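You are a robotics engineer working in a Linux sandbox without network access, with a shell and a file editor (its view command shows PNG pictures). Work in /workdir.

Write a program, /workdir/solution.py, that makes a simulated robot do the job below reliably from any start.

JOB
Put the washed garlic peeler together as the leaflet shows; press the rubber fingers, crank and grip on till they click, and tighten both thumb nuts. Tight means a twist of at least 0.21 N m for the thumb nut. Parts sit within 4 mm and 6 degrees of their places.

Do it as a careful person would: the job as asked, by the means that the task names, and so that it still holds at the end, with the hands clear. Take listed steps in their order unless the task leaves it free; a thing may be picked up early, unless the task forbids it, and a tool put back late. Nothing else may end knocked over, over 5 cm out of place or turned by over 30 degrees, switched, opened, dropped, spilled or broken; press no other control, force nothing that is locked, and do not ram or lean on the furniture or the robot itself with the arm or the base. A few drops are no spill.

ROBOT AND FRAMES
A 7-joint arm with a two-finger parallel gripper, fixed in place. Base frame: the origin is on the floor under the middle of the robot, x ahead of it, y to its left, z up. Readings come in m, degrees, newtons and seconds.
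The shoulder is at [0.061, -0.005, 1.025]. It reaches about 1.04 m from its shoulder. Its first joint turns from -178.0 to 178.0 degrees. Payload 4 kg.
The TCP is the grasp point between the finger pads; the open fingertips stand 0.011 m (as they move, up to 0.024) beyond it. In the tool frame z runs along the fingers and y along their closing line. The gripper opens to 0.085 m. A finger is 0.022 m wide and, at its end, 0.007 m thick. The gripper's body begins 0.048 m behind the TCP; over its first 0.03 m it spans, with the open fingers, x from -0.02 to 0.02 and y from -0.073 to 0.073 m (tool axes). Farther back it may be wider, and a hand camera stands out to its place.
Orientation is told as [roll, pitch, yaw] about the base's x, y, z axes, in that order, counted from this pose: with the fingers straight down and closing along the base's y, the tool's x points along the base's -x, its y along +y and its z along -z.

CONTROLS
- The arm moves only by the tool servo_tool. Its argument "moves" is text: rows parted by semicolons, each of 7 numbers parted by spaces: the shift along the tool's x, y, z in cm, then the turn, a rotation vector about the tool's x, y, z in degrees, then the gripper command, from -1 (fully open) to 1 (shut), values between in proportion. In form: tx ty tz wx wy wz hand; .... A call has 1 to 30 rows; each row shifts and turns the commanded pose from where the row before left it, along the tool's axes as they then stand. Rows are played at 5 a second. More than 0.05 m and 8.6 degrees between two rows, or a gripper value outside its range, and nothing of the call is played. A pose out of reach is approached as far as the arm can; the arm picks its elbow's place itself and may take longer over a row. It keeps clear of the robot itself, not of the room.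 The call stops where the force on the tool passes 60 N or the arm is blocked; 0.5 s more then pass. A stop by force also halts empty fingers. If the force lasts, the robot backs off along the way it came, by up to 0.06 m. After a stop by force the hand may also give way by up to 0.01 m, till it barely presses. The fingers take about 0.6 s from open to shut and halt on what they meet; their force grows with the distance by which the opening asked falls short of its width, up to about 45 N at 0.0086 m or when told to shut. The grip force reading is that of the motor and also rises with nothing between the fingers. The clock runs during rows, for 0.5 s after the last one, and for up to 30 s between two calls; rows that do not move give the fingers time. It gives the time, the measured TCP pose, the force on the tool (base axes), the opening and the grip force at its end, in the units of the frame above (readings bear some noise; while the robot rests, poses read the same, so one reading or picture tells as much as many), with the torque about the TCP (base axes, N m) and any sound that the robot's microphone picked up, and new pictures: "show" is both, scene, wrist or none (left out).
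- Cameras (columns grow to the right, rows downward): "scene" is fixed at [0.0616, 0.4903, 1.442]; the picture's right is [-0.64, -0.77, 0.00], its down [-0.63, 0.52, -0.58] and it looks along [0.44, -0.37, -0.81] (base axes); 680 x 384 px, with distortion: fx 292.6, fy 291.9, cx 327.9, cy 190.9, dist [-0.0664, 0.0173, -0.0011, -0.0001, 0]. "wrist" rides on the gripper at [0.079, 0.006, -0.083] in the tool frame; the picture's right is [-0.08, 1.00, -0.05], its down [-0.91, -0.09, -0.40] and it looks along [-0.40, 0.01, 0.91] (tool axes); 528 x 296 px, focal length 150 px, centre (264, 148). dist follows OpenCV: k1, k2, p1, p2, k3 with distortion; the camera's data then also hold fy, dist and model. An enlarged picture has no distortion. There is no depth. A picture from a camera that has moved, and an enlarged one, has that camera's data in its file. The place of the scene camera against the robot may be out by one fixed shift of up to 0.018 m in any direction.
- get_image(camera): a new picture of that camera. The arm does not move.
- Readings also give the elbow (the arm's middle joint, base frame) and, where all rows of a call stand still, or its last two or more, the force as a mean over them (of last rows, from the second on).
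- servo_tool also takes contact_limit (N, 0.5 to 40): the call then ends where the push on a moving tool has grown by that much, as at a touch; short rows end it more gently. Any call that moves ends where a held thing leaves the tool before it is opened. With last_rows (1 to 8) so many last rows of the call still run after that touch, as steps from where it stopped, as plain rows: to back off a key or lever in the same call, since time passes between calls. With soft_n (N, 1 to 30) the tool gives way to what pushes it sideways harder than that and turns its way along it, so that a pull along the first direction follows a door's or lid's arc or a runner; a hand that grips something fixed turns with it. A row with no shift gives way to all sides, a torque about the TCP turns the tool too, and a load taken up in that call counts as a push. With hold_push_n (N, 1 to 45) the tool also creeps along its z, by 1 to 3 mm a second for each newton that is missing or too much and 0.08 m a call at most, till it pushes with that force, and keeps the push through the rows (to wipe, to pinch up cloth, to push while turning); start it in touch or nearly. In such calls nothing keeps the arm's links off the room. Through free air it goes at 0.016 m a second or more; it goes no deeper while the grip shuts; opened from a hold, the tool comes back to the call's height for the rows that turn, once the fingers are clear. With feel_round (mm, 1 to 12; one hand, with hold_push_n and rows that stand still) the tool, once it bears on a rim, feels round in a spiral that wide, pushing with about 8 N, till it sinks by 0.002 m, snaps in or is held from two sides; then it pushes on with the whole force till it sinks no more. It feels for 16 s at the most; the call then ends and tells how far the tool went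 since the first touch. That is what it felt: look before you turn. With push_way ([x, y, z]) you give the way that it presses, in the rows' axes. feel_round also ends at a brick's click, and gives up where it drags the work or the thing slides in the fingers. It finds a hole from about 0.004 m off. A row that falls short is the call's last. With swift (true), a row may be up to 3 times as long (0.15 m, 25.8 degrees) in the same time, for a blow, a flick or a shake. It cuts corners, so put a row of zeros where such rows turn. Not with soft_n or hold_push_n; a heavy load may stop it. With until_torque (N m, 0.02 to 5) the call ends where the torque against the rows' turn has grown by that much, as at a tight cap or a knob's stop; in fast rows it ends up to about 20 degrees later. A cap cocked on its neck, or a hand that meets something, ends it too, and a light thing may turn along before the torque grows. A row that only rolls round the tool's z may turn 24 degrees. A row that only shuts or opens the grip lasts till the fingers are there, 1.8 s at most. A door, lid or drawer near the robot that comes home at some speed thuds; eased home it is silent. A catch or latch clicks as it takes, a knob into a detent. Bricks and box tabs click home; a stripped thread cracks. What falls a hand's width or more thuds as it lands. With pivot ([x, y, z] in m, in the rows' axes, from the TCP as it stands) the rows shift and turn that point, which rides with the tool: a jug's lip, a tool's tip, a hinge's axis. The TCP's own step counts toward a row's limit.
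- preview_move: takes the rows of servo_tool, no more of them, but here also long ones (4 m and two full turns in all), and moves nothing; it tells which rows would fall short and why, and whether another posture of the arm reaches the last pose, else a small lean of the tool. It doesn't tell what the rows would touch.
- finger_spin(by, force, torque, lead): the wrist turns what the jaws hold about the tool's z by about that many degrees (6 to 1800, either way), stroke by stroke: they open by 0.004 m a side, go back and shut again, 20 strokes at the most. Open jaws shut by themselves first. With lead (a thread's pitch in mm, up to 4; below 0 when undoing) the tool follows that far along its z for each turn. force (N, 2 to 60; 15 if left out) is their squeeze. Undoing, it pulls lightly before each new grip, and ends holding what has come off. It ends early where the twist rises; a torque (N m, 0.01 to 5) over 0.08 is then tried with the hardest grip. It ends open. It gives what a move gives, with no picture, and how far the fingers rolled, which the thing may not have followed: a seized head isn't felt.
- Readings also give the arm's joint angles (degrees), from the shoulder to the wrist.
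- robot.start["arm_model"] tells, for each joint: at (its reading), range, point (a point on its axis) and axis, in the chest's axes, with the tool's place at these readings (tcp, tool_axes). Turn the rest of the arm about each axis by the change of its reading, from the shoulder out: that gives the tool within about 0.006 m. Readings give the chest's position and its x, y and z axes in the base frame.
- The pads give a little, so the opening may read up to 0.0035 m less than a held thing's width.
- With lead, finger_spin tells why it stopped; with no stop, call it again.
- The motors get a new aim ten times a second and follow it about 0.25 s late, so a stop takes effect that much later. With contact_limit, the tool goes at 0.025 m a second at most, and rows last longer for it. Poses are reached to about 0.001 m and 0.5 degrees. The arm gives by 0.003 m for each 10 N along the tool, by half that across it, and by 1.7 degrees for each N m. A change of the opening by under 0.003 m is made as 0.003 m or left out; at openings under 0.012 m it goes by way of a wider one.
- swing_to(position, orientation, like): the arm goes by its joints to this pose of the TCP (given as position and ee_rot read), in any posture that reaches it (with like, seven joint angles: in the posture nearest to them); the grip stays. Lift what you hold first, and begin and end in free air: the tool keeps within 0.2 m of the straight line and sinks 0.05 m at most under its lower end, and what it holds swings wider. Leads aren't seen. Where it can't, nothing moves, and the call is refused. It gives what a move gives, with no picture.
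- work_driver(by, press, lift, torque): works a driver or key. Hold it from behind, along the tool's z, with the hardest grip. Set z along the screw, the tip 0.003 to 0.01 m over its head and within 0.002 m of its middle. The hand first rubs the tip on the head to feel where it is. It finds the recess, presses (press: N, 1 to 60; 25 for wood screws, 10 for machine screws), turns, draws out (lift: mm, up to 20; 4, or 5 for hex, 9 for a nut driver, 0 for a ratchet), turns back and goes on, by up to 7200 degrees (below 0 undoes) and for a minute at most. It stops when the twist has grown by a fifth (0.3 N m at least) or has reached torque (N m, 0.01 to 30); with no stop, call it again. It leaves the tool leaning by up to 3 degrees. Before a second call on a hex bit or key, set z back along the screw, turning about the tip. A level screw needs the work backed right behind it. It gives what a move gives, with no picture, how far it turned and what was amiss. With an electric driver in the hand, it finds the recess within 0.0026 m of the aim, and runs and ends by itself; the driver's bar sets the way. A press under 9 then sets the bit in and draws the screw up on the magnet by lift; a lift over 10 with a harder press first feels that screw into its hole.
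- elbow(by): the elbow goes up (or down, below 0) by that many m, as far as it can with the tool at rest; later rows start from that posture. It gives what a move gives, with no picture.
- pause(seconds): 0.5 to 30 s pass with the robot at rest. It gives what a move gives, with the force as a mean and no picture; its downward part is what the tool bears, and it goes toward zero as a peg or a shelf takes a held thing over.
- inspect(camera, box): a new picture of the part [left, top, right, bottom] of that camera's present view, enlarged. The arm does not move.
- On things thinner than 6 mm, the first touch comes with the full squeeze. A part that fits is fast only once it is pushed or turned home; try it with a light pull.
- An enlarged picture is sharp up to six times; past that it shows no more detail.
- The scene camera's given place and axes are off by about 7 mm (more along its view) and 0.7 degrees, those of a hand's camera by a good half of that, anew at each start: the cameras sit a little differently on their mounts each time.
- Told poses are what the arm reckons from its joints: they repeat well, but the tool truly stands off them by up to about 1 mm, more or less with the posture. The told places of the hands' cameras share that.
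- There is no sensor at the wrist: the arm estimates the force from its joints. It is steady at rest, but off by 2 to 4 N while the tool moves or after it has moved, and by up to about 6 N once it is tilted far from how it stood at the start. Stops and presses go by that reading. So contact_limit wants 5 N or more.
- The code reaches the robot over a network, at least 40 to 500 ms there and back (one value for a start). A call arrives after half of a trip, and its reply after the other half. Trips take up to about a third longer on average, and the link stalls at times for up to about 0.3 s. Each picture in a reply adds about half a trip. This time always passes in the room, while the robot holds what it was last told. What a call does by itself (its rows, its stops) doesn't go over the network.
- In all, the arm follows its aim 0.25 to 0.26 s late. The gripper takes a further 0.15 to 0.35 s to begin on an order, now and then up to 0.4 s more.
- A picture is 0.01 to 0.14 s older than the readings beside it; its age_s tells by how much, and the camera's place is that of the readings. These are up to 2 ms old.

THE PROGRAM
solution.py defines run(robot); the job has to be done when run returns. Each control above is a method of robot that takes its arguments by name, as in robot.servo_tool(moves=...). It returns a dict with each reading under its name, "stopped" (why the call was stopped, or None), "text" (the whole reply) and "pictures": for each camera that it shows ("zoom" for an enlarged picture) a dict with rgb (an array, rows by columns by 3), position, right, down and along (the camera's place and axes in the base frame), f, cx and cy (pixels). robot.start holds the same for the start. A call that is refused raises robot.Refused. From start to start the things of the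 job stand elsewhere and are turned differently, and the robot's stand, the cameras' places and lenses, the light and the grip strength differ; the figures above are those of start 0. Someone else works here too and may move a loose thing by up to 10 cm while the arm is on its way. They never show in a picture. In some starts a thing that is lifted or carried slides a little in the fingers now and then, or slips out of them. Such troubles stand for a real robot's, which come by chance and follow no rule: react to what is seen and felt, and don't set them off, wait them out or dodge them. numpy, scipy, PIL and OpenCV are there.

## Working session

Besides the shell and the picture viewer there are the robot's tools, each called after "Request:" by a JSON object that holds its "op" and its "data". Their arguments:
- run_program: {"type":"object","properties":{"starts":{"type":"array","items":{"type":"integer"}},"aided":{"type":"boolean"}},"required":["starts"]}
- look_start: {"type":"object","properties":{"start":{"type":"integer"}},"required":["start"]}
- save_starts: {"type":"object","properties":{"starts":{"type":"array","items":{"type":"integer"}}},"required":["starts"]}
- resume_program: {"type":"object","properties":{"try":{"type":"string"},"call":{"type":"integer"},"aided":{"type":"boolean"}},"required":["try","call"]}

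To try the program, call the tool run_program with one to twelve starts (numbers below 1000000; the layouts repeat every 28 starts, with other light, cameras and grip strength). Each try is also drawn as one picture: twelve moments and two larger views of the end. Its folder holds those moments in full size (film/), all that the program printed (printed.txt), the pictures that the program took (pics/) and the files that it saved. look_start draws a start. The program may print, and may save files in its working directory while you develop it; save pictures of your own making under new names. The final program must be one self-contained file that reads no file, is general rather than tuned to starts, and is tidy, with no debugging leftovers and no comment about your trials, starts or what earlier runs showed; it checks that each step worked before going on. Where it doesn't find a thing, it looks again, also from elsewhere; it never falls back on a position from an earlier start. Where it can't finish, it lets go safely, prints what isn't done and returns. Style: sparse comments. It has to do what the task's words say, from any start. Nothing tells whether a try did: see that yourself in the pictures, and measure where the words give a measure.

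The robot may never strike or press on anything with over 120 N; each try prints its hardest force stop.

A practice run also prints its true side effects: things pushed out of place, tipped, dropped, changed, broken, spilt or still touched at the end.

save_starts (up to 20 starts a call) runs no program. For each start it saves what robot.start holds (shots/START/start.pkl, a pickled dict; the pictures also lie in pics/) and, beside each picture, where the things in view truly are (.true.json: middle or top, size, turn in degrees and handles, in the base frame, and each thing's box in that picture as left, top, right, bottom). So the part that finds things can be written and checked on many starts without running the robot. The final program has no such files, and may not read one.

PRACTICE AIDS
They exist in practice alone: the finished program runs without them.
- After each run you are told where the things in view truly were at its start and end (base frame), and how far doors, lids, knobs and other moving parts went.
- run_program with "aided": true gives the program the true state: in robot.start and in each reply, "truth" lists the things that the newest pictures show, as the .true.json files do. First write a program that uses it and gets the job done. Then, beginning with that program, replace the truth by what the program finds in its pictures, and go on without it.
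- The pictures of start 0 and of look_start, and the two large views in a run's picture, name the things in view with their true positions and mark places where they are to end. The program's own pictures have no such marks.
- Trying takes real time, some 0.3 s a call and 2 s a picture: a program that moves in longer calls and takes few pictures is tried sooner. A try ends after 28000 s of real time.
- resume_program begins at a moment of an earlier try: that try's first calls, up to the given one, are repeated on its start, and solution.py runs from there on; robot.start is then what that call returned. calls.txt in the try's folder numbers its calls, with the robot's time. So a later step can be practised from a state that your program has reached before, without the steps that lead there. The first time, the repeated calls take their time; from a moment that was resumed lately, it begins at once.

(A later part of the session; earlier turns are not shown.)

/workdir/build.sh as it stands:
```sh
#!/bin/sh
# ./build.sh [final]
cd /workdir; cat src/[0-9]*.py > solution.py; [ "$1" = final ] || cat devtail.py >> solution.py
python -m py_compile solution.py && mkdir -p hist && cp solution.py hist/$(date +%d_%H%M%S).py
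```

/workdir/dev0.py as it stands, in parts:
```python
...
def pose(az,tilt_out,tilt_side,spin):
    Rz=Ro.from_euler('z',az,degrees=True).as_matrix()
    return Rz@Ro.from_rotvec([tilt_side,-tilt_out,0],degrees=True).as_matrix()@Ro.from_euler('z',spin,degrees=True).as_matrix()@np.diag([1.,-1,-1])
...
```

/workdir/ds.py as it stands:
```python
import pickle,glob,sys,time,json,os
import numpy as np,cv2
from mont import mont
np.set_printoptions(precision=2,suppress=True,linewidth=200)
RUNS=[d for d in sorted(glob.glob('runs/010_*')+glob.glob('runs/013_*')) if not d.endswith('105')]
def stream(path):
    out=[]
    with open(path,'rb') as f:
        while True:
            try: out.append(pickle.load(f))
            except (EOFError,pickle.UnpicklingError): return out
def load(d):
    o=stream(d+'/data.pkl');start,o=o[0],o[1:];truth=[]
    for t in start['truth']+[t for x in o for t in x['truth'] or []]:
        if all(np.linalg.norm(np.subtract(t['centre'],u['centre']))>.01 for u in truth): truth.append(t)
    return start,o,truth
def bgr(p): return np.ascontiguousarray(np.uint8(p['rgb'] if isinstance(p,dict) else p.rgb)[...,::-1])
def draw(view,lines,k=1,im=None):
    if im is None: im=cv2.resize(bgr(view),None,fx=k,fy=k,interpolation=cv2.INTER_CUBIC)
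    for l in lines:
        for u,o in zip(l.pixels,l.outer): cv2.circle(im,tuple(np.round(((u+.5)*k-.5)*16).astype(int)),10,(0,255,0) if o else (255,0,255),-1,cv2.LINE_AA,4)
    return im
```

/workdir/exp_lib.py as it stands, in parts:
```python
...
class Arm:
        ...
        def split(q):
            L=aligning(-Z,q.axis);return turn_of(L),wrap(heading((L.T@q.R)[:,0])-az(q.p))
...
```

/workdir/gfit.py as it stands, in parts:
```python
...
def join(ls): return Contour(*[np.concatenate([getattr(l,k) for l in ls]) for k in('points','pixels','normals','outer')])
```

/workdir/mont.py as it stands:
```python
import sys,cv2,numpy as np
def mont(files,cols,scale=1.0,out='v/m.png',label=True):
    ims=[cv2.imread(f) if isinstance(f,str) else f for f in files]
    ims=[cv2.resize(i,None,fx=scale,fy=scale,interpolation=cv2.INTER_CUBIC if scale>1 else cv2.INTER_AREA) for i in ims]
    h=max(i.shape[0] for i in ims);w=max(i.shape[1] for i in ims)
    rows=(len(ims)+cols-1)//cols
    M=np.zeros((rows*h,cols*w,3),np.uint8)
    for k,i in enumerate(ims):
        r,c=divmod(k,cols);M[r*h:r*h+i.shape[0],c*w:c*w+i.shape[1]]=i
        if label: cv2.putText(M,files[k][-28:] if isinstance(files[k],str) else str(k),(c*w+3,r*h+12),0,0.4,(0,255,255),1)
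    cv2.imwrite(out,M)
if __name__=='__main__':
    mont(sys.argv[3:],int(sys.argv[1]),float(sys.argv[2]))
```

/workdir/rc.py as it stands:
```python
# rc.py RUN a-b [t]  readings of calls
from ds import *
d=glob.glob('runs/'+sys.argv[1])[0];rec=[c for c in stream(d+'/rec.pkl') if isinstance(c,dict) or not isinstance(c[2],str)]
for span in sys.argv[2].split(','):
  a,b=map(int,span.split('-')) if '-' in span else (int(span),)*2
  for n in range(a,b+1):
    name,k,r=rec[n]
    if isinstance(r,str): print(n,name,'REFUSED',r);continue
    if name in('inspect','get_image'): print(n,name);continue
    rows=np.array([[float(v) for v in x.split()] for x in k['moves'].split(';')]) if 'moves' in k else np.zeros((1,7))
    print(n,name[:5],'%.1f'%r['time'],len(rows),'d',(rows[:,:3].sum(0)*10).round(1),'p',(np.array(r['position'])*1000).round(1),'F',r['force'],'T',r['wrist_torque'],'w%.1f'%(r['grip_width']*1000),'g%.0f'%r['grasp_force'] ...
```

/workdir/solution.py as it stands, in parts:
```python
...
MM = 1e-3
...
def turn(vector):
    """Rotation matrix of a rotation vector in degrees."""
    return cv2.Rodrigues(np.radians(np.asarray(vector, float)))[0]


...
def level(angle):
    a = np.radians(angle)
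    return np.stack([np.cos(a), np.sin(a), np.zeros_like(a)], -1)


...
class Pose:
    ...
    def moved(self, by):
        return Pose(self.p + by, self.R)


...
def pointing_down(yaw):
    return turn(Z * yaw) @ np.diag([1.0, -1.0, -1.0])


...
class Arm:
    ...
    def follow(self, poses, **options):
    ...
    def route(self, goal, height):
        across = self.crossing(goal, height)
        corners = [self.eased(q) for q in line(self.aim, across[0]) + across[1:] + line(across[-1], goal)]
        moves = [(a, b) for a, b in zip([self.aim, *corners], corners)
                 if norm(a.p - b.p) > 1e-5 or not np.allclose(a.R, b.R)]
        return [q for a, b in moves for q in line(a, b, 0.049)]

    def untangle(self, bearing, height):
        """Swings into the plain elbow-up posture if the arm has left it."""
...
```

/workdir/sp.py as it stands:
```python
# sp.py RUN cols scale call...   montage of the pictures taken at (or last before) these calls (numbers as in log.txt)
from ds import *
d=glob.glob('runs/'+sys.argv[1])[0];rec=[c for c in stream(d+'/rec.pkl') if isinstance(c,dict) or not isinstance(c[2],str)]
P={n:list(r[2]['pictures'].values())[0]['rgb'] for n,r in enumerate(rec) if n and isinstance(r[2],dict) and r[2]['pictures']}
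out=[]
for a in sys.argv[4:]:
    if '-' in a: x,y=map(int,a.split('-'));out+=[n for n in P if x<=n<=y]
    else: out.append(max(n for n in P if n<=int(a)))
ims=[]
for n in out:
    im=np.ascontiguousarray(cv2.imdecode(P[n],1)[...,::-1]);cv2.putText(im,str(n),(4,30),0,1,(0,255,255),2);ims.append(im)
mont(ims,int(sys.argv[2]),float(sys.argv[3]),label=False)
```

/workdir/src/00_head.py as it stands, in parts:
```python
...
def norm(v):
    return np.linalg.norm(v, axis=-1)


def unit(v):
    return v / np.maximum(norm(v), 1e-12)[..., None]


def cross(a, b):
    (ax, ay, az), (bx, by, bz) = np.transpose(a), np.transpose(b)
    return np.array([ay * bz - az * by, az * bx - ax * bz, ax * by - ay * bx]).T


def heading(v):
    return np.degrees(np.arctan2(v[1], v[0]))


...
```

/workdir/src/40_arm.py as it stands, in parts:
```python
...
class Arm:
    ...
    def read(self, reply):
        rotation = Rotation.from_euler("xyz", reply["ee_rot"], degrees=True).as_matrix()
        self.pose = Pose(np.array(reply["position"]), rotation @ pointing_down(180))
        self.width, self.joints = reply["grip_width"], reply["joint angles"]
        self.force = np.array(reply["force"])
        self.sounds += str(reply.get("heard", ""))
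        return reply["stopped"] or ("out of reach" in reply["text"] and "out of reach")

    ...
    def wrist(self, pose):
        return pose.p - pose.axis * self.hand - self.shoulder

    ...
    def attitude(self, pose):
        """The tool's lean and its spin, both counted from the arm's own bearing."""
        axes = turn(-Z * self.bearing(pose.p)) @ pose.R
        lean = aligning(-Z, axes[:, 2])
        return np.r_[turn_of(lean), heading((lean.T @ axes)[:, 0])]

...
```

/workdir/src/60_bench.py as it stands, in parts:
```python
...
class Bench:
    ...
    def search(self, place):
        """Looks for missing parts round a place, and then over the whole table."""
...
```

```bash
cd /workdir && python rc.py 016_start143 270-303 | cut -c1-150; ls runs/016_start143 runs/019_start143 runs/020_start143 | head -40; sed -n '195,202p;275,282p' runs/019_start143/calls.txt | cut -c1-120
```

```text
270 servo 425.5 1 d [-0.2 -0.1  8.9] p [500.7 327.6 818.8] F [-1.4, 0.2, 1.7] T [0.07, -0.33, 0.24] w13.2 g31  
271 servo 427.8 8 d [-0.1  0.2 13.1] p [500.5 327.8 806. ] F [-2.0, -0.5, 3.6] T [0.08, -0.47, 0.18] w14.9 g31  
272 servo 428.9 2 d [-0.  0.  3.] p [500.8 327.7 805.6] F [-3.1, -1.6, 7.6] T [0.06, -0.45, 0.18] w14.9 g31  
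273 servo 429.9 2 d [-0.   0.2  3. ] p [500.8 327.5 805.2] F [-2.9, -1.4, 10.8] T [0.05, -0.47, 0.18] w14.9 g31  
274 servo 431.0 2 d [-0.2  0.3  3. ] p [501.1 327.6 804.7] F [-3.4, -3.3, 15.6] T [0.01, -0.42, 0.19] w14.9 g31  
275 servo 432.1 2 d [-0.1  0.5  3. ] p [500.8 327.6 804.4] F [-4.5, -4.2, 18.8] T [-0.02, -0.37, 0.19] w14.9 g31  
276 servo 433.2 2 d [-0.1  0.3  3. ] p [500.7 327.6 804.2] F [-4.6, -4.5, 23.6] T [0.01, -0.39, 0.19] w14.9 g30  
277 servo 434.3 2 d [-0.1  0.2  3. ] p [500.9 327.5 803.9] F [-5.8, -5.9, 28.5] T [0.0, -0.35, 0.19] w14.9 g31  
278 servo 435.4 2 d [-0.2  0.4  3. ] p [501.1 327.4 803.4] F [-6.9, -8.0, 33.7] T [-0.03, -0.32, 0.19] w14.9 g31  
279 servo 437.1 5 d [  0.9  -2.5 -19.4] p [501.  327.2 805.1] F [-2.0, -0.7, 5.2] T [0.06, -0.33, 0.17] w14.9 g31  
280 servo 438.8 1 d [0. 0. 0.] p [501.  327.  805.3] F [-0.9, -0.2, 1.3] T [0.03, -0.41, 0.19] w22.4 g0  
281 servo 439.9 2 d [  0.6  -0.  -39.3] p [500.6 326.8 843. ] F [-1.4, -0.2, -1.9] T [0.07, -0.35, -0.1] w22.4 g0  
282 servo 441.8 6 d [0.2 0.6 1. ] p [500.3 328.2 842. ] F [-2.4, 0.3, -0.2] T [-0.07, -0.54, 0.04] w0.0 g23  
283 servo 443.8 7 d [ 0.2 -0.  19. ] p [500.6 327.2 824.6] F [-1.8, 0.1, 3.8] T [-0.13, -0.26, 0.15] w0.0 g21  
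284 servo 444.9 2 d [0. 0. 3.] p [501.  327.1 824.2] F [-2.6, -0.6, 8.7] T [-0.18, -0.25, 0.16] w0.0 g21  
285 servo 446.0 2 d [0.  0.3 3. ] p [500.5 327.2 823.8] F [-2.2, -1.0, 11.4] T [-0.19, -0.26, 0.12] w0.0 g21  
286 servo 447.1 2 d [-0.  -0.1  3. ] p [501.  327.3 823.3] F [-2.9, -1.3, 15.4] T [-0.17, -0.13, 0.15] w0.0 g21  
287 servo 448.2 2 d [0.1 0.3 3. ] p [501.  327.5 823.2] F [-3.7, -2.7, 19.1] T [-0.21, -0.12, 0.16] w0.0 g21  
288 servo 449.3 2 d [0.3 0.2 3. ] p [501.3 327.3 823. ] F [-4.8, -4.0, 23.9] T [-0.23, -0.09, 0.15] w0.0 g22  
289 servo 450.4 2 d [0.2 0.5 3. ] p [501.3 327.  822.8] F [-5.2, -4.7, 28.4] T [-0.23, -0.02, 0.15] w0.0 g21  
290 servo 451.4 2 d [0.  0.5 3. ] p [501.3 327.  822.7] F [-6.0, -6.6, 33.4] T [-0.29, 0.01, 0.14] w0.0 g21  
291 servo 452.5 2 d [0.  0.5 3. ] p [501.3 327.  822.5] F [-6.5, -6.9, 37.8] T [-0.32, 0.02, 0.16] w0.0 g21  
292 servo 453.6 2 d [0.  0.5 3. ] p [501.2 327.1 822.4] F [-7.3, -8.8, 43.0] T [-0.36, 0.02, 0.16] w0.0 g21  
293 servo 454.7 2 d [0.1 0.5 3. ] p [501.3 327.1 822.4] F [-8.5, -10.1, 47.9] T [-0.39, 0.05, 0.17] w0.0 g21  
294 servo 455.8 2 d [0.1 0.5 3. ] p [501.1 327.  822.3] F [-8.5, -11.0, 52.3] T [-0.43, 0.02, 0.15] w0.0 g21  
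295 servo 458.1 8 d [ -1.   -4.7 -31.6] p [501.1 326.8 824.4] F [-0.8, -1.3, 4.1] T [0.04, -0.13, 0.03] w0.0 g21  
296 servo 459.1 2 d [  0.  -0. -20.] p [501.4 327.3 841.9] F [-0.6, 0.2, -1.0] T [-0.11, -0.25, 0.07] w0.0 g23  
297 inspect
298 servo 465.7 28 d [-226.5   -6.1 -107.6] p [160.7 451.3 943.3] F [-0.6, 0.8, -0.4] T [-0.14, -0.13, 0.16] w28.8 g0  
299 inspect
300 servo 468.7 9 d [ 26.1  11.8 146.6] p [169.7 463.5 790.9] F [-1.1, 0.5, 2.4] T [0.37, -0.4, 0.19] w28.8 g0  
301 inspect
302 servo 469.9 1 d [5.9 0.3 8. ] p [171.3 463.5 781. ] F [-2.2, 0.3, 0.1] T [0.21, -0.35, 0.31] w28.8 g0  
303 servo 472.2 8 d [10.2 -0.3 17.4] p [170.6 464.7 761.1] F [-2.2, 0.1, 2.6] T [0.25, -0.54, 0.32] w28.8 g0  
runs/016_start143:
calls.txt
film
film.png
log.txt
pics
printed.txt
rec.pkl
solution.py
states.pkl

runs/019_start143:
calls.txt
film
film.png
log.txt
pics
printed.txt
rec.pkl
solution.py

runs/020_start143:
calls.txt
film
film.png
log.txt
pics
printed.txt
rec.pkl
solution.py
195 299.3 s servo_tool
196 300.6 s servo_tool
197 301.9 s servo_tool
198 303.0 s servo_tool
199 304.1 s servo_tool
200 305.9 s servo_tool
201 307.6 s servo_tool
202 308.9 s servo_tool
275 419.6 s servo_tool
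276 420.7 s servo_tool
277 421.7 s servo_tool
278 422.8 s servo_tool
279 424.5 s servo_tool
280 425.8 s servo_tool
281 426.9 s servo_tool
282 427.1 s get_image
```

```bash
cd /workdir && sed -n '/ 29[0-9] /,$p' runs/016_start143/log.txt | cut -c1-170 | head -32; python sp.py 016_start143 3 0.8 203 242 297 320-345
```

```text
 295  458.1 p081 press False way [ -3.6   0.3 -33. ] now [ 0.5 -0.4 -0.2] [ 0.  -0.  -0.1] F [-0.8 -1.3  4.1]
 297  459.1 p082 confirm [1.4 0.3 0. ] [-0. -0.  0.] score 0.96
 297  459.1 p082 insert finger short -0.7 att [  -1.    1.    0. -142.] cpu 20 ======
 299  465.7 p083 grasp cost 2.7 att [ 12.  27.   0. -24.] w15 r0.48
 301  468.7 p084 examine finger[162 453 741] tilt90 s0.95
 305  473.5 p085 check_hold finger change [ 0.9 -0.   0.3] [0.  0.5 0. ] score 0.81 w 13.6
 306  474.9 p085 fetch finger moved [0.8 0.5 0.2] yaw 0.2, tool err [-0.2 -0.1  0.9] [-0.  -0.1 -0.1] width 13.6/15.0 j [ 54  67 -41  64  23  86 -37]
 308  479.5 p086 check_hold finger change [0. 0. 0.] [ 0.  -0.1  0. ] score 0.92 w 13.6
 312  485.4 p086 set_down finger[182 424 747] tilt0 s0.92 att [-58. -14.   0. -76.] err [ 109   57   -4  104   62   71 -162]
 312  485.4 p086 grasp cost 4.9 att [ 0.  0.  0. 31.] w15 r0.44
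 314  491.2 p087 examine finger[182 423 748] tilt0 s0.97
 318  496.1 p088 check_hold finger change [-0.9  0.   0.1] [-0.  -0.4 -0. ] score 0.74 w 13.6
 319  497.5 p088 fetch finger moved [-0.4 -0.3  0.4] yaw -0.0, tool err [ 0.5  0.2 -0.5] [-0.1  0.2 -0.1] width 13.6/15.0 j [ 43  50 -49 106  49  49 -12]
 321  503.5 p089 sight rotor shift [-40.   0.] moved [1.1 1.4 0. ] yaw 2.0 score 0.89
 323  506.1 p090 check_hold finger change [ 0.2 -0.  -0.2] [0.  0.8 0. ] score 0.96 w 14.9
 325  509.6 p090 lower err [-0.3  0.   0.8] [-0.2 -0.   0.4] F [-0.8  1.6  1.9]
 330  515.0 p090    > servo_tool {} z802.9 F [-1.2, -0.1, 20.1] w14.9 heard: snap
 331  516.6 p090 press True way [ -2.5  -1.8 -15. ] now [ 1.4  0.5 -2.1] [ 0.1  0.1 -0.1] F [-0.4  1.2  1.9]
 334  518.9 p091 confirm [1.6 0.9 0. ] [-0. -0. -0.] score 0.96
 334  518.9 p091 insert finger short -0.7 att [  0.   0.   0. -77.] cpu 22 ======
 336  523.1 p092 grasp cost 1.5 att [ 0.  0.  0. 56.] w3 r0.49
 338  526.7 p093 examine drum[325 350 768] tilt0 s0.72
 342  531.2 p094 check_hold drum change [0.3 0.5 0.6] [-0.2 -0.1  0. ] score 0.65 w 4.0
 343  532.6 p094 fetch drum moved [-0.1 -0.1 -0.5] yaw 0.0, tool err [-0.2  0.1  0.7] [ 0.1  0.1 -0.2] width 4.0/3.0 j [ 18  50 -53  94  45  59  20]
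 345  537.4 p095 sight pan shift [0. 0.] moved [ 0.   0.4 -0. ] yaw 0.0 score 0.66
 347  539.0 p096 check_hold drum change [-0.2  0.2  0.6] [-0.2 -0.  -0. ] score 0.74 w 4.0
 349  546.9 p096 lower err [0.8 1.2 1.2] [-0.2  0.1 -0.1] F [-1.3 -0.8  5.5]
 352  550.0 p097 confirm [ 0.7  0.7 -0. ] [-0. -0.  0.] score 0.82
 352  550.0 p097 insert drum short -0.3 att [  0.  -0.   0. -49.] cpu 23 ======
 354  553.5 p098 grasp cost 1.1 att [ 0.  0.  0. 25.] w33 r0.53
 356  555.6 p099 examine lid[621 -26 744] tilt0 s0.97
 356  555.6 p099 grasp cost 0.0 att [ 0.  0.  0. 36.] w33 r0.59
```

View /workdir/v/m.png

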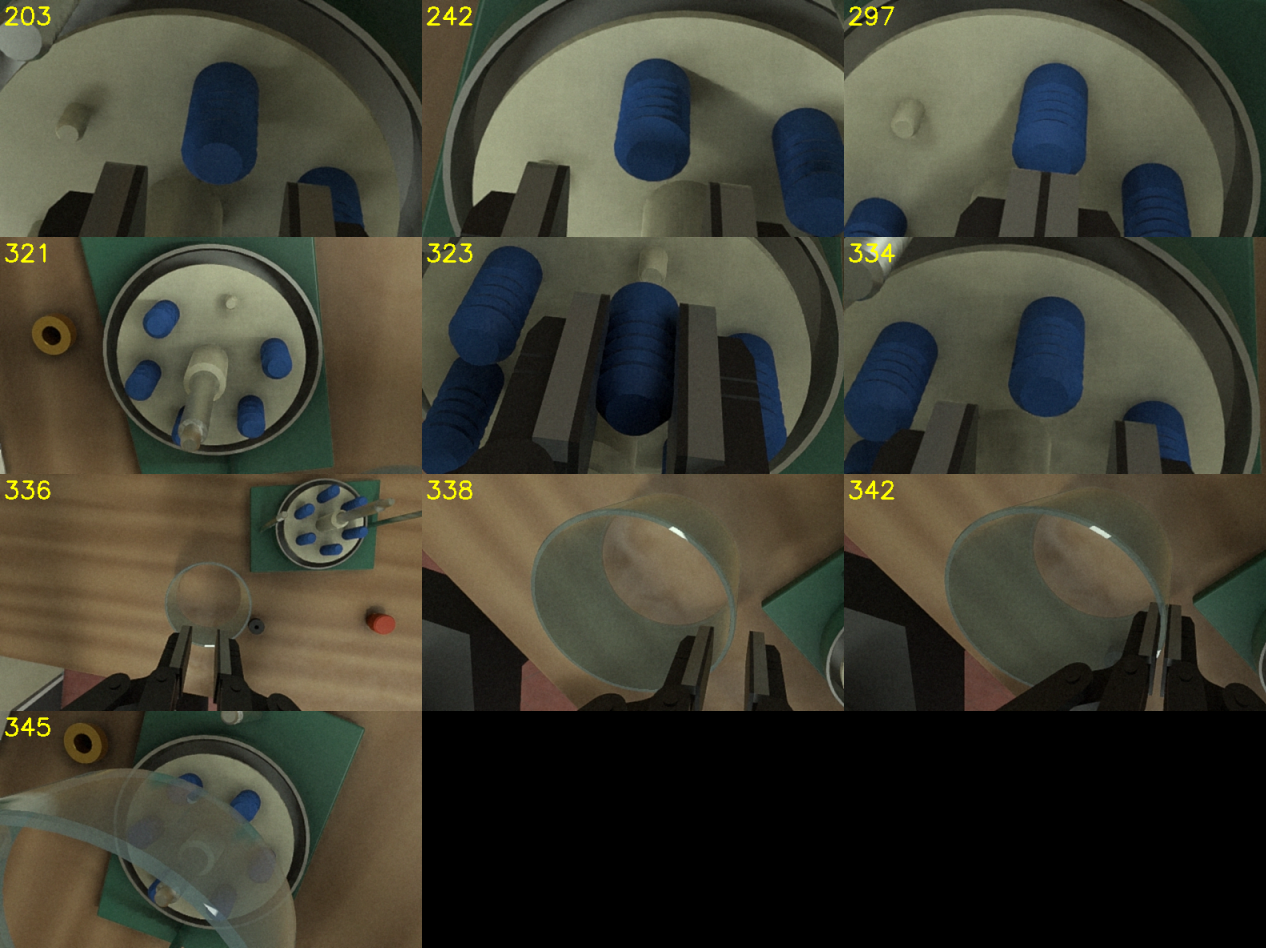

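```bash
cd /workdir
cat ds.py | head -30; cat > t_elbow.py <<'E'
from ds import *
first=True
for d in sorted(glob.glob('runs/'+sys.argv[1]+'*')):
    rec=[c for c in stream(d+'/rec.pkl') if isinstance(c,dict) or not isinstance(c[2],str)]
    class R: start=rec[0]
    arm=Arm(R)
    if first: print(rec[0]['arm_model']['range'],arm.upper,arm.fore,arm.hand);first=False
    out=[]
    for n,(name,k,r) in enumerate(rec[1:],1):
        if name in('inspect','get_image'): continue
        arm.read(r); w=unit(arm.wrist(arm.pose)); e=np.array(r['elbow'])-arm.shoulder; side=unit(cross(Z,w)); up=cross(w,side)
        out.append((n,heading([e@up,e@side]),e[2]*1000,*arm.attitude(arm.pose)[[0,1,3]],norm(arm.wrist(arm.pose))*1000,*arm.joints))
    out=np.array(out)
    print(d[5:],'swivel pct',np.percentile(abs(out[:,1]),[50,90,99]).round(),'worst',out[abs(out[:,1]).argmax()].round().astype(int))
    if len(sys.argv)>2:
        a,b=map(int,sys.argv[2].split('-'));last=None
        for o in out:
            if a<=o[0]<=b and (last is None or abs(o[1:]-last[1:]).max()>8): print(o.round().astype(int));last=o
E
export OMP_NUM_THREADS=1; python t_elbow.py 016; grep -n "TROUBLE" runs/016_start150/log.txt | head -3 | cut -c1-250
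```

```text
import pickle,glob,sys,time,json,os
import numpy as np,cv2
from mont import mont
np.set_printoptions(precision=2,suppress=True,linewidth=200)
RUNS=[d for d in sorted(glob.glob('runs/010_*')+glob.glob('runs/013_*')) if not d.endswith('105')]
def stream(path):
    out=[]
    with open(path,'rb') as f:
        while True:
            try: out.append(pickle.load(f))
            except (EOFError,pickle.UnpicklingError): return out
def load(d):
    o=stream(d+'/data.pkl');start,o=o[0],o[1:];truth=[]
    for t in start['truth']+[t for x in o for t in x['truth'] or []]:
        if all(np.linalg.norm(np.subtract(t['centre'],u['centre']))>.01 for u in truth): truth.append(t)
    return start,o,truth
def bgr(p): return np.ascontiguousarray(np.uint8(p['rgb'] if isinstance(p,dict) else p.rgb)[...,::-1])
def draw(view,lines,k=1,im=None):
    if im is None: im=cv2.resize(bgr(view),None,fx=k,fy=k,interpolation=cv2.INTER_CUBIC)
    for l in lines:
        for u,o in zip(l.pixels,l.outer): cv2.circle(im,tuple(np.round(((u+.5)*k-.5)*16).astype(int)),10,(0,255,0) if o else (255,0,255),-1,cv2.LINE_AA,4)
    return im
40: 100  145.5 p042 TROUBLE the arm was stopped on its way: out of reach
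103: 228  329.7 p074 TROUBLE the arm was stopped on its way: out of reach
109: 239  349.1 p077 TROUBLE the arm was stopped on its way: out of reachTraceback (most recent call last):
  File "/workdir/t_elbow.py", line 6, in <module>
    arm=Arm(R)
        ^^^
NameError: name 'Arm' is not defined
```

```bash
cd /workdir && cat > lib.py <<'E'
from ds import *
exec(compile(''.join(open(f).read() for f in sorted(glob.glob('/workdir/src/[0-9]*.py'))),'sol','exec'))
def record(d): return [c for c in stream(d+'/rec.pkl') if isinstance(c,dict) or not isinstance(c[2],str)]
E
sed -i 's/^from ds import \*/from lib import */' t_elbow.py; export OMP_NUM_THREADS=1; python t_elbow.py 016; python t_elbow.py 016_start150 85-110;  python t_elbow.py 016_start150 210-230 | tail -n +3; python rc.py 016_start150 100 t
```

```text
[[-175.0, 175.0], [-126.0, 126.0], [-175.0, 175.0], [2.0, 145.0], [-175.0, 175.0], [-117.0, 117.0], [-175.0, 175.0]] 0.42084463933245453 0.3144475965486626 0.30950054927253895
016_start141 swivel pct [24. 50. 91.] worst [131 -93 -65  58 -14  76 579 -33 100 -87  75  41  59  77]
016_start142 swivel pct [31. 64. 89.] worst [289 -97 -52  31 -42  37 718   6  98 -96  24  60  45  52]
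016_start143 swivel pct [15. 42. 70.] worst [252 -83 -34  58 -16  75 420 -56  95 -74 110  41  44  77]
016_start145 swivel pct [ 2.  7. 18.] worst [ 26 -20 318   0   0 119 586 -37  41 -27  74  19  68 105]
016_start146 swivel pct [15. 39. 79.] worst [ 274   82  191   -1    0 -110  454   35   62  108  107  -57   97  -46]
016_start147 swivel pct [15. 41. 84.] worst [187  87 -44 -60  -1 -89 637  42  95  85  62 -31  77 -91]
016_start148 swivel pct [ 9. 31. 64.] worst [259 -70  47  48 -20  68 484 -52  84 -69  98  32  35  73]
016_start149 swivel pct [ 6. 32. 51.] worst [306  52 124 -36 -38 -44 334  94  72  56 130  -1 -10 -88]
016_start150 swivel pct [54. 78. 83.] worst [ 226 -101  -82   50  -14   74  354   18  102  -92  123   64   59   46]
016_start151 swivel pct [20. 42. 71.] worst [192 -73 210   0   1 126 515 -47  61 -92  91  60  91  75]
016_start152 swivel pct [ 6. 24. 39.] worst [239 -42 203  15 -42  20 309  22  62 -47 132 -10 -37  62]
016_start153 swivel pct [17. 41. 66.] worst [229 -66  16  52   6  97 705  44  89 -64  32  16  90 106]
[[-175.0, 175.0], [-126.0, 126.0], [-175.0, 175.0], [2.0, 145.0], [-175.0, 175.0], [-117.0, 117.0], [-175.0, 175.0]] 0.42070931786296445 0.31447699263056256 0.309500856218602
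016_start150 swivel pct [54. 78. 83.] worst [ 226 -101  -82   50  -14   74  354   18  102  -92  123   64   59   46]
[ 85 -70 121   0   0 -15 608  62  74 -75  68  69  83 -52]
[ 87 -70 118   0   0 -14 620  63  74 -75  64  69  84 -49]
[ 90 -70 106   0   0 -14 615  63  76 -73  66  70  81 -50]
[ 93 -70 115   0   0 -14 617  63  75 -74  65  70  83 -50]
[ 94 -79  91  -1   0  95 545  72  78 -84  84  79  86  45]
[ 99 -79 106  -1   0  95 550  72  76 -85  83  77  88  46]
[ 100  -57   94  -59   -3  -83  592  108   78  -58   72   94  118 -148]
[ 101  -54  131  -59   -3  -83  590  108   73  -57   73   90  118 -145]
[102 -66 243   0 -15   0 515  63  56 -87  91  67  77 -49]
[104 -49 148 -45  -3  94 572 104  70 -52  78  82 100  29]
[106 -49 148 -43  -4  95 563 103  70 -52  80  83  98  29]
[107 -49 135 -43  -4  95 564 103  72 -51  80  84  96  28]
[110 -49 150 -43  -5  96 561 103  70 -52  80  82  97  29]
[211 -60 201   1  -1  39 537  53  62 -71  86  60  74  -4]
[214 -59 192   1  -1  39 533  54  64 -70  87  61  72  -5]
[222 -60 210   1  -2  39 540  53  61 -72  85  59  75  -3]
[224 -43 351   0   0   0 415  52  34 -85 112  37  70 -42]
[ 226 -101  -82   50  -14   74  354   18  102  -92  123   64   59   46]
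[ 228  -43  204  -46   18  -92  478  109   62  -50   99   55   99 -166]
[ 229  -39  250  -45   18  -92  480  109   54  -49   99   51  101 -160]
[ 230  -69  264    0    0    0  414   54   52 -102  112   51   86  -60]
100 servo 145.5 29 d [-23.2  -7.4 -11.9] p [-94.7 519.2 829.5] F [1.9, 0.1, 1.9] T [0.08, 0.11, -0.05] w29.0 g0  
```

```bash
cd /workdir && cat > exp6.py <<'E'


def run(robot):
    np.set_printoptions(precision=1, suppress=True, linewidth=220)
    arm = Arm(robot); z = arm.shoulder[2] - .283; T = [0]
    def say(tag, r=None):
        r = r or robot.pause(seconds=.5); arm.read(r); w = unit(arm.wrist(arm.pose)); e = np.array(r['elbow']) - arm.shoulder; side = unit(cross(Z, w))
        print(tag, 'dt %.1f sw %.0f ez %.0f' % (r['time'] - T[0], heading([e @ cross(w, side), e @ side]), e[2] * 1000), np.round(arm.joints).astype(int), (arm.pose.p - arm.aim.p) / MM, r['stopped'] or '', [l[:150] for l in r['text'].split('\n') if 'elbow' in l and not l.startswith('elbow:')]); T[0] = r['time']
    def at(b, r, h, lean=(0, 0, 0), spin=0): return Pose(np.r_[(arm.shoulder + level(b) * r)[:2], z + h], turn(Z * b) @ turn(lean) @ pointing_down(spin))
    def up(by):
        try: say('  elbow %s' % by, robot.elbow(by=by)); arm.aim = arm.pose
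        except robot.Refused as e: print('refused', e)
    arm.untangle(80, z + .36)
    for k, q in enumerate([at(80, .5, .33), at(100, .45, .25, spin=100), at(70, .5, .25), at(100, .45, .25, spin=100), at(80, .45, .24, (50, -14, 0), 74), at(100, .5, .24, (-58, -3, 0), -83), at(80, .45, .24, (50, -14, 0), 74)]):
        print(arm.follow(arm.route(q, z + .3))); say('move %d' % k)
        if k in (3, 4, 5, 6):
            up(0.3 if k != 5 else 0.5); up(0.1)
            arm.follow([arm.aim.moved(Z * .002 * (i % 2)) for i in range(10)]); say('  10 small rows')
            arm.follow([arm.aim.moved(Z * .03 * (i % 2)) for i in range(11)]); say('  10 long rows')
E
./build.sh final && cat exp6.py >> solution.py
```

```text
(no output)
```

Request:
{"op": "run_program", "data": {"starts": [150], "aided": true}}

```text
start 150: the program ran to its end; ended at 84 s after 38 calls; force stops 0; side effects: none; picture: runs/023_start150/film.png
truly, at the start (base frame, m): peeler base middle [0.098, 0.496, 0.803], turned 3.0 degrees; skin pan middle [-0.146, 0.532, 0.76], turned 122.0 degrees; thrust collar middle [-0.331, 0.511, 0.755], turned -179.0 degrees; rotor middle [-0.154, 0.336, 0.799], turned -4.0 degrees; peeler drum middle [0.24, 0.675, 0.785], turned -171.0 degrees; peeler lid middle [0.303, 0.454, 0.761], turned 176.0 degrees; brass bush middle [0.154, 0.372, 0.758], turned 144.0 degrees; feed stopper middle [0.371, 0.579, 0.761], turned -174.0 degrees; rubber finger middle [0.071, 0.606, 0.757], turned 165.0 degrees; rubber finger middle [-0.316, 0.586, 0.757], turned -93.0 degrees; rubber finger middle [-0.279, 0.495, 0.757], turned 11.0 degrees; rubber finger middle [0.08, 0.374, 0.757], turned -5.0 degrees; rubber finger middle [0.04, 0.664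, 0.757], turned -62.0 degrees; rubber finger middle [-0.047, 0.318, 0.757], turned -89.0 degrees; thumb nut middle [-0.094, 0.413, 0.756], turned -173.0 degrees; thumb nut middle [0.054, 0.316, 0.756], turned -65.0 degrees
truly, at the end (base frame, m): peeler base middle [0.098, 0.496, 0.803], turned 3.0 degrees; skin pan middle [-0.146, 0.532, 0.76], turned 122.0 degrees; thrust collar middle [-0.331, 0.511, 0.755], turned -179.0 degrees; rotor middle [-0.154, 0.336, 0.799], turned -4.0 degrees; peeler drum middle [0.24, 0.675, 0.785], turned -171.0 degrees; peeler lid middle [0.303, 0.454, 0.761], turned 176.0 degrees; brass bush middle [0.154, 0.372, 0.758], turned 144.0 degrees; feed stopper middle [0.371, 0.579, 0.761], turned -174.0 degrees; rubber finger middle [0.071, 0.606, 0.757], turned 165.0 degrees; rubber finger middle [-0.316, 0.586, 0.757], turned -93.0 degrees; rubber finger middle [-0.279, 0.495, 0.757], turned 11.0 degrees; rubber finger middle [0.08, 0.374, 0.757], turned -5.0 degrees; rubber finger middle [0.04, 0.664, 0.757], turned -62.0 degrees; rubber finger middle [-0.047, 0.318, 0.757], turned -89.0 degrees; thumb nut middle [-0.094, 0.413, 0.756], turned -173.0 degrees; crank middle [0.427, 0.482, 0.759], turned 106.0 degrees
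None
move 0 dt 4.5 sw 4 ez 376 [86 26 10 67 -4 87  4] [-0.1  0.3  0.4]  []
None
move 1 dt 5.4 sw -9 ez 387 [ 88  23 -18  89   7  69  93] [-0.5  0.3 -0.1]  []
None
move 2 dt 6.1 sw 6 ez 368 [78 29 13 79 -7 73  6] [ 0.4  0.5 -0.1]  []
None
move 3 dt 6.1 sw -10 ez 387 [ 87  23 -18  89   8  69  93] [-0.3  0.4 -0.3]  []
  elbow 0.3 dt 1.0 sw -10 ez 387 [ 87  23 -18  89   8  69  93] [-0.3  0.4 -0.3]  []
  elbow 0.1 dt 0.9 sw -10 ez 387 [ 87  23 -18  89   8  69  93] [0. 0. 0.]  []
  10 small rows dt 3.7 sw -10 ez 387 [ 87  23 -18  88   8  70  93] [ 0.   0.  -0.3]  []
  10 long rows dt 3.9 sw -10 ez 387 [ 87  23 -19  88   8  70  93] [ 0.5 -0.4 -0.1]  []
None
move 4 dt 4.5 sw -8 ez 357 [ 40  32 -13 101 -46  70 128] [-0.3  0.   0. ]  []
  elbow 0.3 dt 0.9 sw -8 ez 357 [ 40  32 -13 101 -46  70 128] [-0.3  0.  -0.1]  []
  elbow 0.1 dt 1.0 sw -8 ez 357 [ 40  32 -13 101 -46  70 128] [0. 0. 0.]  []
  10 small rows dt 3.7 sw -8 ez 357 [ 40  32 -13 100 -46  71 128] [ 0.4  0.  -0.2]  []
  10 long rows dt 3.9 sw -8 ez 358 [ 40  32 -12 101 -47  71 128] [-0.  -0.3  0.1]  []
None
move 5 dt 9.7 sw -27 ez 277 [ 110   49  -34   79   66  105 -138] [ 0.3 -0.   0.6]  []
refused 0.5 is not a number from -0.4 to 0.4
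  elbow 0.1 dt 1.0 sw -27 ez 277 [ 110   49  -34   79   66  105 -138] [ 0.3 -0.1  0.5]  []
  10 small rows dt 3.7 sw -26 ez 278 [ 110   49  -33   79   66  105 -137] [ 0.  -0.1 -0.6]  []
  10 long rows dt 3.9 sw -26 ez 278 [ 110   49  -33   79   66  105 -137] [ 0.3  0.3 -0.1]  []
None
move 6 dt 7.3 sw -92 ez 88 [   9   79 -102  100   39   63   50] [-0.1  0.1 -0. ]  []
  elbow 0.3 dt 4.1 sw -14 ez 353 [ 34  33 -22 101 -43  67 125] [-0.2  0.4  0.3]  []
  elbow 0.1 dt 1.3 sw -7 ez 358 [ 41  32 -10 101 -48  71 129] [-0.2  0.  -0.1]  []
  10 small rows dt 3.7 sw -7 ez 359 [ 41  32 -11 101 -48  71 129] [ 0.5 -0.1 -0.1]  []
  10 long rows dt 3.9 sw -7 ez 359 [ 41  32 -11 101 -48  71 129] [-0.2 -0.2 -0.1]  []
```

```bash
cd /workdir
python - <<'E'
import re,glob,numpy as np
for f in sorted(glob.glob('/workdir/runs/01[56]_*/log.txt')):
    L=open(f).read().split('\n')
    for i,l in enumerate(L):
        if 'check_hold' in l and ' fetch ' not in L[i+1]:
            v=[np.array(x.split(),float) for x in re.findall(r'\[([^\]]*)\]',l)]
            s=float(re.search(r'score (\S+)',l)[1]) if 'score' in l else 0
            if v and (abs(v[0]).max()>1.6 or abs(v[1]).max()>1.6 or s<.55): print(f[14:-8],l[:130])
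E
grep -h "feel_round" runs/016_*/log.txt | cut -c1-260 | head -8; grep -c "feel_round" runs/016_*/log.txt | tr '\n' ' '; python rc.py 016_start145 74-92 | cut -c1-170
```

```text
015_start0  115  179.7 p046 check_hold finger change [ 0.   0.5 -0. ] [-0.4  0.2  0. ] score 0.47 w 13.3
015_start0  209  323.1 p068 check_hold finger change [-0.   0.5  0. ] [-0.  -0.1  0. ] score 0.52 w 12.9
015_start0  268  417.5 p082 check_hold finger change [-0.1 -0.1  0. ] [ 0.  -0.2 -0. ] score 0.48 w 13.3
015_start0  335  526.7 p098 check_hold finger change [-3.6 -0.3 -0.4] [-0.   0.7 -0. ] score 0.02 w 14.7
015_start4  155  230.9 p057 check_hold finger change [-0.1 -0.   0.1] [ 0.2  0.7 -0. ] score 0.47 w 13.5
015_start4  170  252.9 p061 check_hold finger change [ 0.1  0.3 -0. ] [0.  0.5 0. ] score 0.40 w 14.9
015_start4  272  412.0 p085 check_hold finger change [-0.   0.6 -0. ] [-0.1  0.5 -0. ] score 0.38 w 13.2
015_start4  310  473.7 p095 check_hold finger change [-0.1  0.   0. ] [ 0.  -0.1  0. ] score 0.00 w 13.2
016_start141  253  393.7 p081 check_hold finger change [-0.1 -0.   0. ] [ 0.  -0.4 -0. ] score 0.54 w 14.3
016_start142  143  190.8 p053 check_hold finger change [-0.1 -0.1  0.2] [-0.1  0.2  0. ] score 0.47 w 14.4
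016_start142  222  303.7 p073 check_hold finger change [-0.1  1.6  0.1] [-0.4 -0.4  0. ] score 0.00 w 14.4
016_start142  294  403.7 p091 check_hold finger change [-0.3  0.5  0.1] [-0.   0.1 -0. ] score 0.18 w 28.8
016_start142  554 1070.5 p155 check_hold crank change [-0.5 -0.   0.1] [ 0.  -1.7 -0.3] score 0.89 w 21.6
016_start142  589 1115.2 p164 check_hold grip change [-0.1 -0.   0.1] [-0.   0.1  0. ] score 0.51 w 25.6
016_start143  558 1132.5 p148 check_hold crank change [1.7 0.1 0.1] [-0.  -0.9 -0.1] score 0.75 w 20.4
016_start145   90  145.4 p038 check_hold rotor change [0.9 0.2 0.1] [-0.1  0.3  0.5] score 0.52 w 10.9
016_start145  103  193.5 p040 check_hold rotor change [0.2 0.  0. ] [-0.   0.1 -0.2] score 0.53 w 10.9
016_start145  166  436.6 p049 check_hold rotor change [6.1 0.1 0.1] [-0.  3.  1.] score 0.70 w 10.9
016_start146  262  448.3 p089 check_hold finger change [-0.2 -0.   0.3] [ 0.1  0.5 -0. ] score 0.54 w 13.6
016_start148  215  297.4 p072 check_hold finger change [-0.3  0.4  0. ] [-0.1 -0.5  0. ] score 0.00 w 13.4
016_start149  175  258.0 p062 check_hold finger change [-0.1  0.   0.1] [ 0.   0.1 -0. ] score 0.52 w 13.3
016_start149  212  313.7 p071 check_hold finger change [-0.1 -0.   0.1] [ 0.   0.2 -0. ] score 0.53 w 13.3
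016_start149  227  333.9 p075 check_hold finger change [0.  0.2 0. ] [-0.   0.2 -0. ] score 0.50 w 13.9
016_start151  106  129.5 p044 check_hold finger change [-0.  0. -0.] [ 0. -0.  0.] score 0.00 w 13.6
016_start151  142  177.9 p053 check_hold finger change [ 0. -0.  0.] [-0.  0. -0.] score 0.00 w 14.1
016_start151  248  321.0 p080 check_hold finger change [0. 0. 0.] [-0.  0. -0.] score 0.00 w 13.6
016_start151  565 1099.2 p158 check_hold grip change [-0.4  0.3  0.4] [-0.  -0.6  0. ] score 0.19 w 26.8
016_start152   93  168.2 p041 check_hold finger change [-0.   0.1  0.1] [ 0.   0.2 -0. ] score 0.49 w 12.8
016_start152  130  233.0 p050 check_hold finger change [ 0.   0.1 -0.1] [-0.2  0.1  0. ] score 0.50 w 12.8
016_start152  207  367.8 p068 check_hold finger change [0.  0.1 0. ] [-0.1  0.5  0. ] score 0.44 w 12.8
016_start152  243  430.3 p077 check_hold finger change [0. 0. 0.] [-0.  0. -0.] score 0.00 w 12.8
016_start153  108  147.3 p045 check_hold finger change [-0.  -0.2 -0. ] [ 0.3  0.2 -0. ] score 0.48 w 13.5
016_start153  196  266.3 p066 check_hold finger change [-0.  0.  0.] [-0.1  0.4  0. ] score 0.47 w 13.5
016_start153  235  318.5 p075 check_hold finger change [-0.1 -0.   0. ] [ 0.  -0.2 -0. ] score 0.50 w 14.0
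016_start153  274  372.4 p085 check_hold finger change [ 0.2 -0.7  0.1] [ 0.1  1.6 -0. ] score 0.44 w 14.0
016_start153  338  460.1 p097 check_hold finger change [-0.1  0.1  0.2] [ 0.2  0.1 -0. ] score 0.53 w 13.5
016_start153  394  535.0 p113 check_hold lid change [ 1.2 -0.1  1.7] [0.1 2.6 0.1] score 0.75 w 35.2
  81  119.3 p036    > servo_tool {'hold_push_n': 8, 'feel_round': 4} z860.7 F [5.0, 1.4, 5.5] w10.9 the tool went since the first touch: [-0.0012, -0.0001, -0.0001]
  83  138.0 p036    > servo_tool {'hold_push_n': 8, 'feel_round': 4} z860.5 F [4.3, -5.7, 6.4] w10.9 the tool went since the first touch: [-0.0013, 0.0014, 0.0]
  94  167.7 p038    > servo_tool {'hold_push_n': 8, 'feel_round': 4} z860.6 F [5.7, -4.8, 3.7] w10.9 the tool went since the first touch: [-0.0015, 0.0012, 0.0]
  96  186.5 p038    > servo_tool {'hold_push_n': 8, 'feel_round': 4} z860.5 F [5.0, -6.0, 5.6] w10.9 the tool went since the first touch: [-0.0005, 0.0013, -0.0001]
 107  216.0 p040    > servo_tool {'hold_push_n': 8, 'feel_round': 4} z860.2 F [6.8, 7.6, 4.6] w10.9 the tool went since the first touch: [-0.0007, -0.0011, -0.0001]
 109  234.8 p040    > servo_tool {'hold_push_n': 8, 'feel_round': 4} z859.9 F [4.1, 8.7, 6.2] w10.9 the tool went since the first touch: [-0.0005, -0.001, -0.0001]
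 120  264.7 p042    > servo_tool {'hold_push_n': 8, 'feel_round': 4} z859.8 F [6.2, -1.0, 3.2] w10.9 the tool went since the first touch: [-0.0015, 0.0002, -0.0001]
 122  283.6 p042    > servo_tool {'hold_push_n': 8, 'feel_round': 4} z859.8 F [1.0, 2.8, 8.8] w10.9 the tool went since the first touch: [0.0002, -0.0008, -0.0002]
runs/016_start141/log.txt:0 runs/016_start142/log.txt:0 runs/016_start143/log.txt:0 runs/016_start145/log.txt:14 runs/016_start146/log.txt:0 runs/016_start147/log.txt:0 runs/016_start148/log.txt:1 runs/016_start149/log.txt:0 runs/016_start150/log.txt:0 runs/016_start151/log.txt:0 runs/016_start152/log.txt:1 runs/016_start153/log.txt:1 74 servo 95.1 11 d [  42.5  233.1 -110.7] p [ 448.4 -209.8  951. ] F [0.8, -0.3, -2.3] T [-0.05, 0.14, 0.04] w10.9 g45  
75 inspect
76 servo 97.0 6 d [119.3   0.2  63.3] p [ 568.7 -209.8  888. ] F [0.5, 0.1, -1.3] T [0.02, 0.17, -0.02] w10.9 g45  
77 inspect
78 servo 97.9 1 d [-0.9  0.9  7.9] p [ 568.2 -211.4  881.1] F [-0.5, 0.4, -1.3] T [-0.03, 0.05, -0.04] w10.9 g45  
79 servo 100.7 11 d [-0.4 -0.3 27.1] p [ 568.4 -211.1  860.9] F [0.5, -0.7, -0.4] T [0.02, 0.26, 0.07] w10.9 g45  stopped in row 11: the force on the tool changed b
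80 servo 102.1 6 d [-0.6 -0.4  7.5] p [ 568.1 -210.9  860.9] F [0.6, -0.5, 0.9] T [0.0, 0.27, 0.04] w10.9 g44  stopped in row 4: the force on the tool changed by
81 servo 119.3 5 d [0. 0. 0.] p [ 566.8 -211.2  860.7] F [5.0, 1.4, 5.5] T [-0.14, 0.28, 0.01] w10.9 g45  
82 servo 120.9 5 d [-0.1 -0.   7.3] p [ 566.9 -211.   860.8] F [0.6, 0.5, -0.3] T [-0.15, 0.26, -0.02] w10.9 g45  stopped in row 5: the force on the tool changed by
83 servo 138.0 5 d [0. 0. 0.] p [ 565.8 -209.4  860.5] F [4.3, -5.7, 6.4] T [-0.19, -0.11, -0.08] w10.9 g44  
84 servo 139.9 5 d [-0.2 -0.1  7.1] p [ 566.9 -209.6  860.7] F [0.1, -0.6, 0.7] T [0.13, 0.16, -0.05] w10.9 g45  stopped in row 5: the force on the tool changed by
85 servo 140.7 1 d [  0.3   0.2 -16.4] p [ 566.4 -209.6  876.4] F [0.5, -0.6, -1.9] T [0.21, 0.11, -0.14] w10.9 g45  
86 servo 142.0 3 d [  0.8   0.5 -50. ] p [ 566.9 -209.5  927. ] F [-0.4, 0.9, -3.2] T [-0.18, -0.03, 0.16] w10.9 g45  
87 servo 143.4 4 d [-118.6    1.5  -26.4] p [ 448.4 -209.3  951.2] F [0.8, 0.9, -2.3] T [-0.09, 0.17, -0.07] w10.9 g45  
88 inspect
89 servo 145.4 6 d [119.3   0.3  63.5] p [ 568.4 -210.4  889.4] F [0.8, 0.6, -1.5] T [-0.1, 0.18, -0.06] w10.9 g45  
90 inspect
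91 servo 146.3 1 d [-0.8 -0.1  9. ] p [ 567.3 -210.   880.2] F [1.9, -1.1, -1.1] T [0.11, 0.34, 0.0] w10.9 g45  
92 servo 148.9 10 d [-0.1  0.1 26.8] p [ 568.2 -210.9  860.5] F [1.3, 1.2, -0.3] T [-0.13, 0.33, -0.09] w10.9 g45  stopped in row 10: the force on the tool changed b
```

```bash
cd /workdir && head -28 runs/016_start145/log.txt | cut -c1-170; python sp.py 016_start145 3 0.8 52 58 60 65 75 77
```

```text
  28   29.5 p019 calibrate E [ 1.7 -0.4 -3.4] [ 0.1 -0.2  0.2] base [ 568.6 -211.   743.7] 89.0 scale 0.9285 q 0.88
  28   29.5 p019 take_stock stopper[545 -66 755] tilt0 s0.93, lid[ 391 -169  756] tilt0 s0.92, finger[601   1 751] tilt90 s0.85, finger[637 273 751] tilt90 s0.84, drum[ 5
  30   41.1 p020 grasp cost 0.2 att [  0.   0.   0. -39.] w17 r0.49
  32   43.4 p021 examine pan[ 370 -378  754] tilt0 s0.85
  36   47.7 p022 check_hold pan change [-0.1  0.1 -0.4] [ 0.  -0.2  0. ] score 0.83 w 16.4
  37   48.8 p022 fetch pan moved [-0.2  0.5 -0.3] yaw 0.0, tool err [0.1 0.1 0.6] [-0.1  0.  -0.1] width 16.4/16.7 j [-41  42  16  97 -15  43 -26]
  39   51.6 p023 sight base shift [-80. -80.] moved [-0.   0.3  0. ] yaw -0.0 score 0.92
  41   53.5 p024 check_hold pan change [-0.2 -0.  -0. ] [0.1 0.2 0. ] score 0.83 w 16.4
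  43   58.0 p024 lower err [-0.3 -0.1  1.4] [ 0.1 -0.   0. ] F [-0.9 -0.5  2. ]
  46   60.1 p025 confirm [-0.5  0.   0. ] [0. 0. 0.] score 0.83
  46   60.1 p025 insert pan short -0.1 att [ -0.   0.   0. -37.] cpu 8 ======
  48   62.9 p026 grasp cost 0.9 att [  0.   0.   0. -47.] w20 r0.34
  50   65.8 p027 examine collar[393 -75 749] tilt0 s0.82
  54   69.6 p028 check_hold collar change [-0.3  0.  -0.1] [ 0. -0.  0.] score 0.56 w 20.0
  55   70.7 p028 fetch collar moved [ 0.5 -0.7 -0.3] yaw 0.0, tool err [-1.   0.2 -0.3] [-0. -0. -0.] width 20.0/20.4 j [ -8  30   6 126  -8  24 -39]
  57   73.3 p029 sight base shift [-40.   0.] moved [ 0.  -0.1  0. ] yaw 0.0 score 0.90
  59   74.8 p030 check_hold collar change [-0.2 -0.   0.2] [ 0.  -0.3  0. ] score 0.68 w 20.0
  61   78.9 p030 lower err [ 0.5 -0.   1.3] [ 0.1  0.2 -0. ] F [-0.4 -0.7  2.9]
  64   81.1 p031 confirm [ 0.5 -0.2 -0. ] [ 0.  0. -0.] score 0.68
  64   81.1 p031 insert collar short -0.2 att [ -0.  -0.   0. -22.] cpu 9 ======
  66   84.2 p032 grasp cost 0.1 att [ 0.  0.  0. -3.] w11 r0.35
  68   85.5 p033 examine rotor[406  23 793] tilt0 s0.85
  72   91.2 p034 check_hold rotor change [-0.3 -0.2 -0.4] [ 0.3 -0.4 -0.4] score 0.82 w 10.9
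  73   92.3 p034 fetch rotor moved [-0.3 -0.1 -0. ] yaw 2.3, tool err [0.2 0.3 0. ] [-0.3 -0.4 -0.3] width 10.9/11.1 j [ -1  24  -7 122   6  34  -7]
  75   95.1 p035 sight base shift [-120.    0.] moved [-0.2  0.   0. ] yaw -0.0 score 0.93
  77   97.0 p036 check_hold rotor change [ 0.2  0.1 -0.2] [-0.1 -0.1  0.1] score 0.76 w 10.9
  79  100.7 p036    > servo_tool {'contact_limit': 8} z860.9 F [0.5, -0.7, -0.4] w10.9 stopped in row 11: touch
  80  102.1 p036    > servo_tool {'contact_limit': 8} z860.9 F [0.6, -0.5, 0.9] w10.9 stopped in row 4: touch
```

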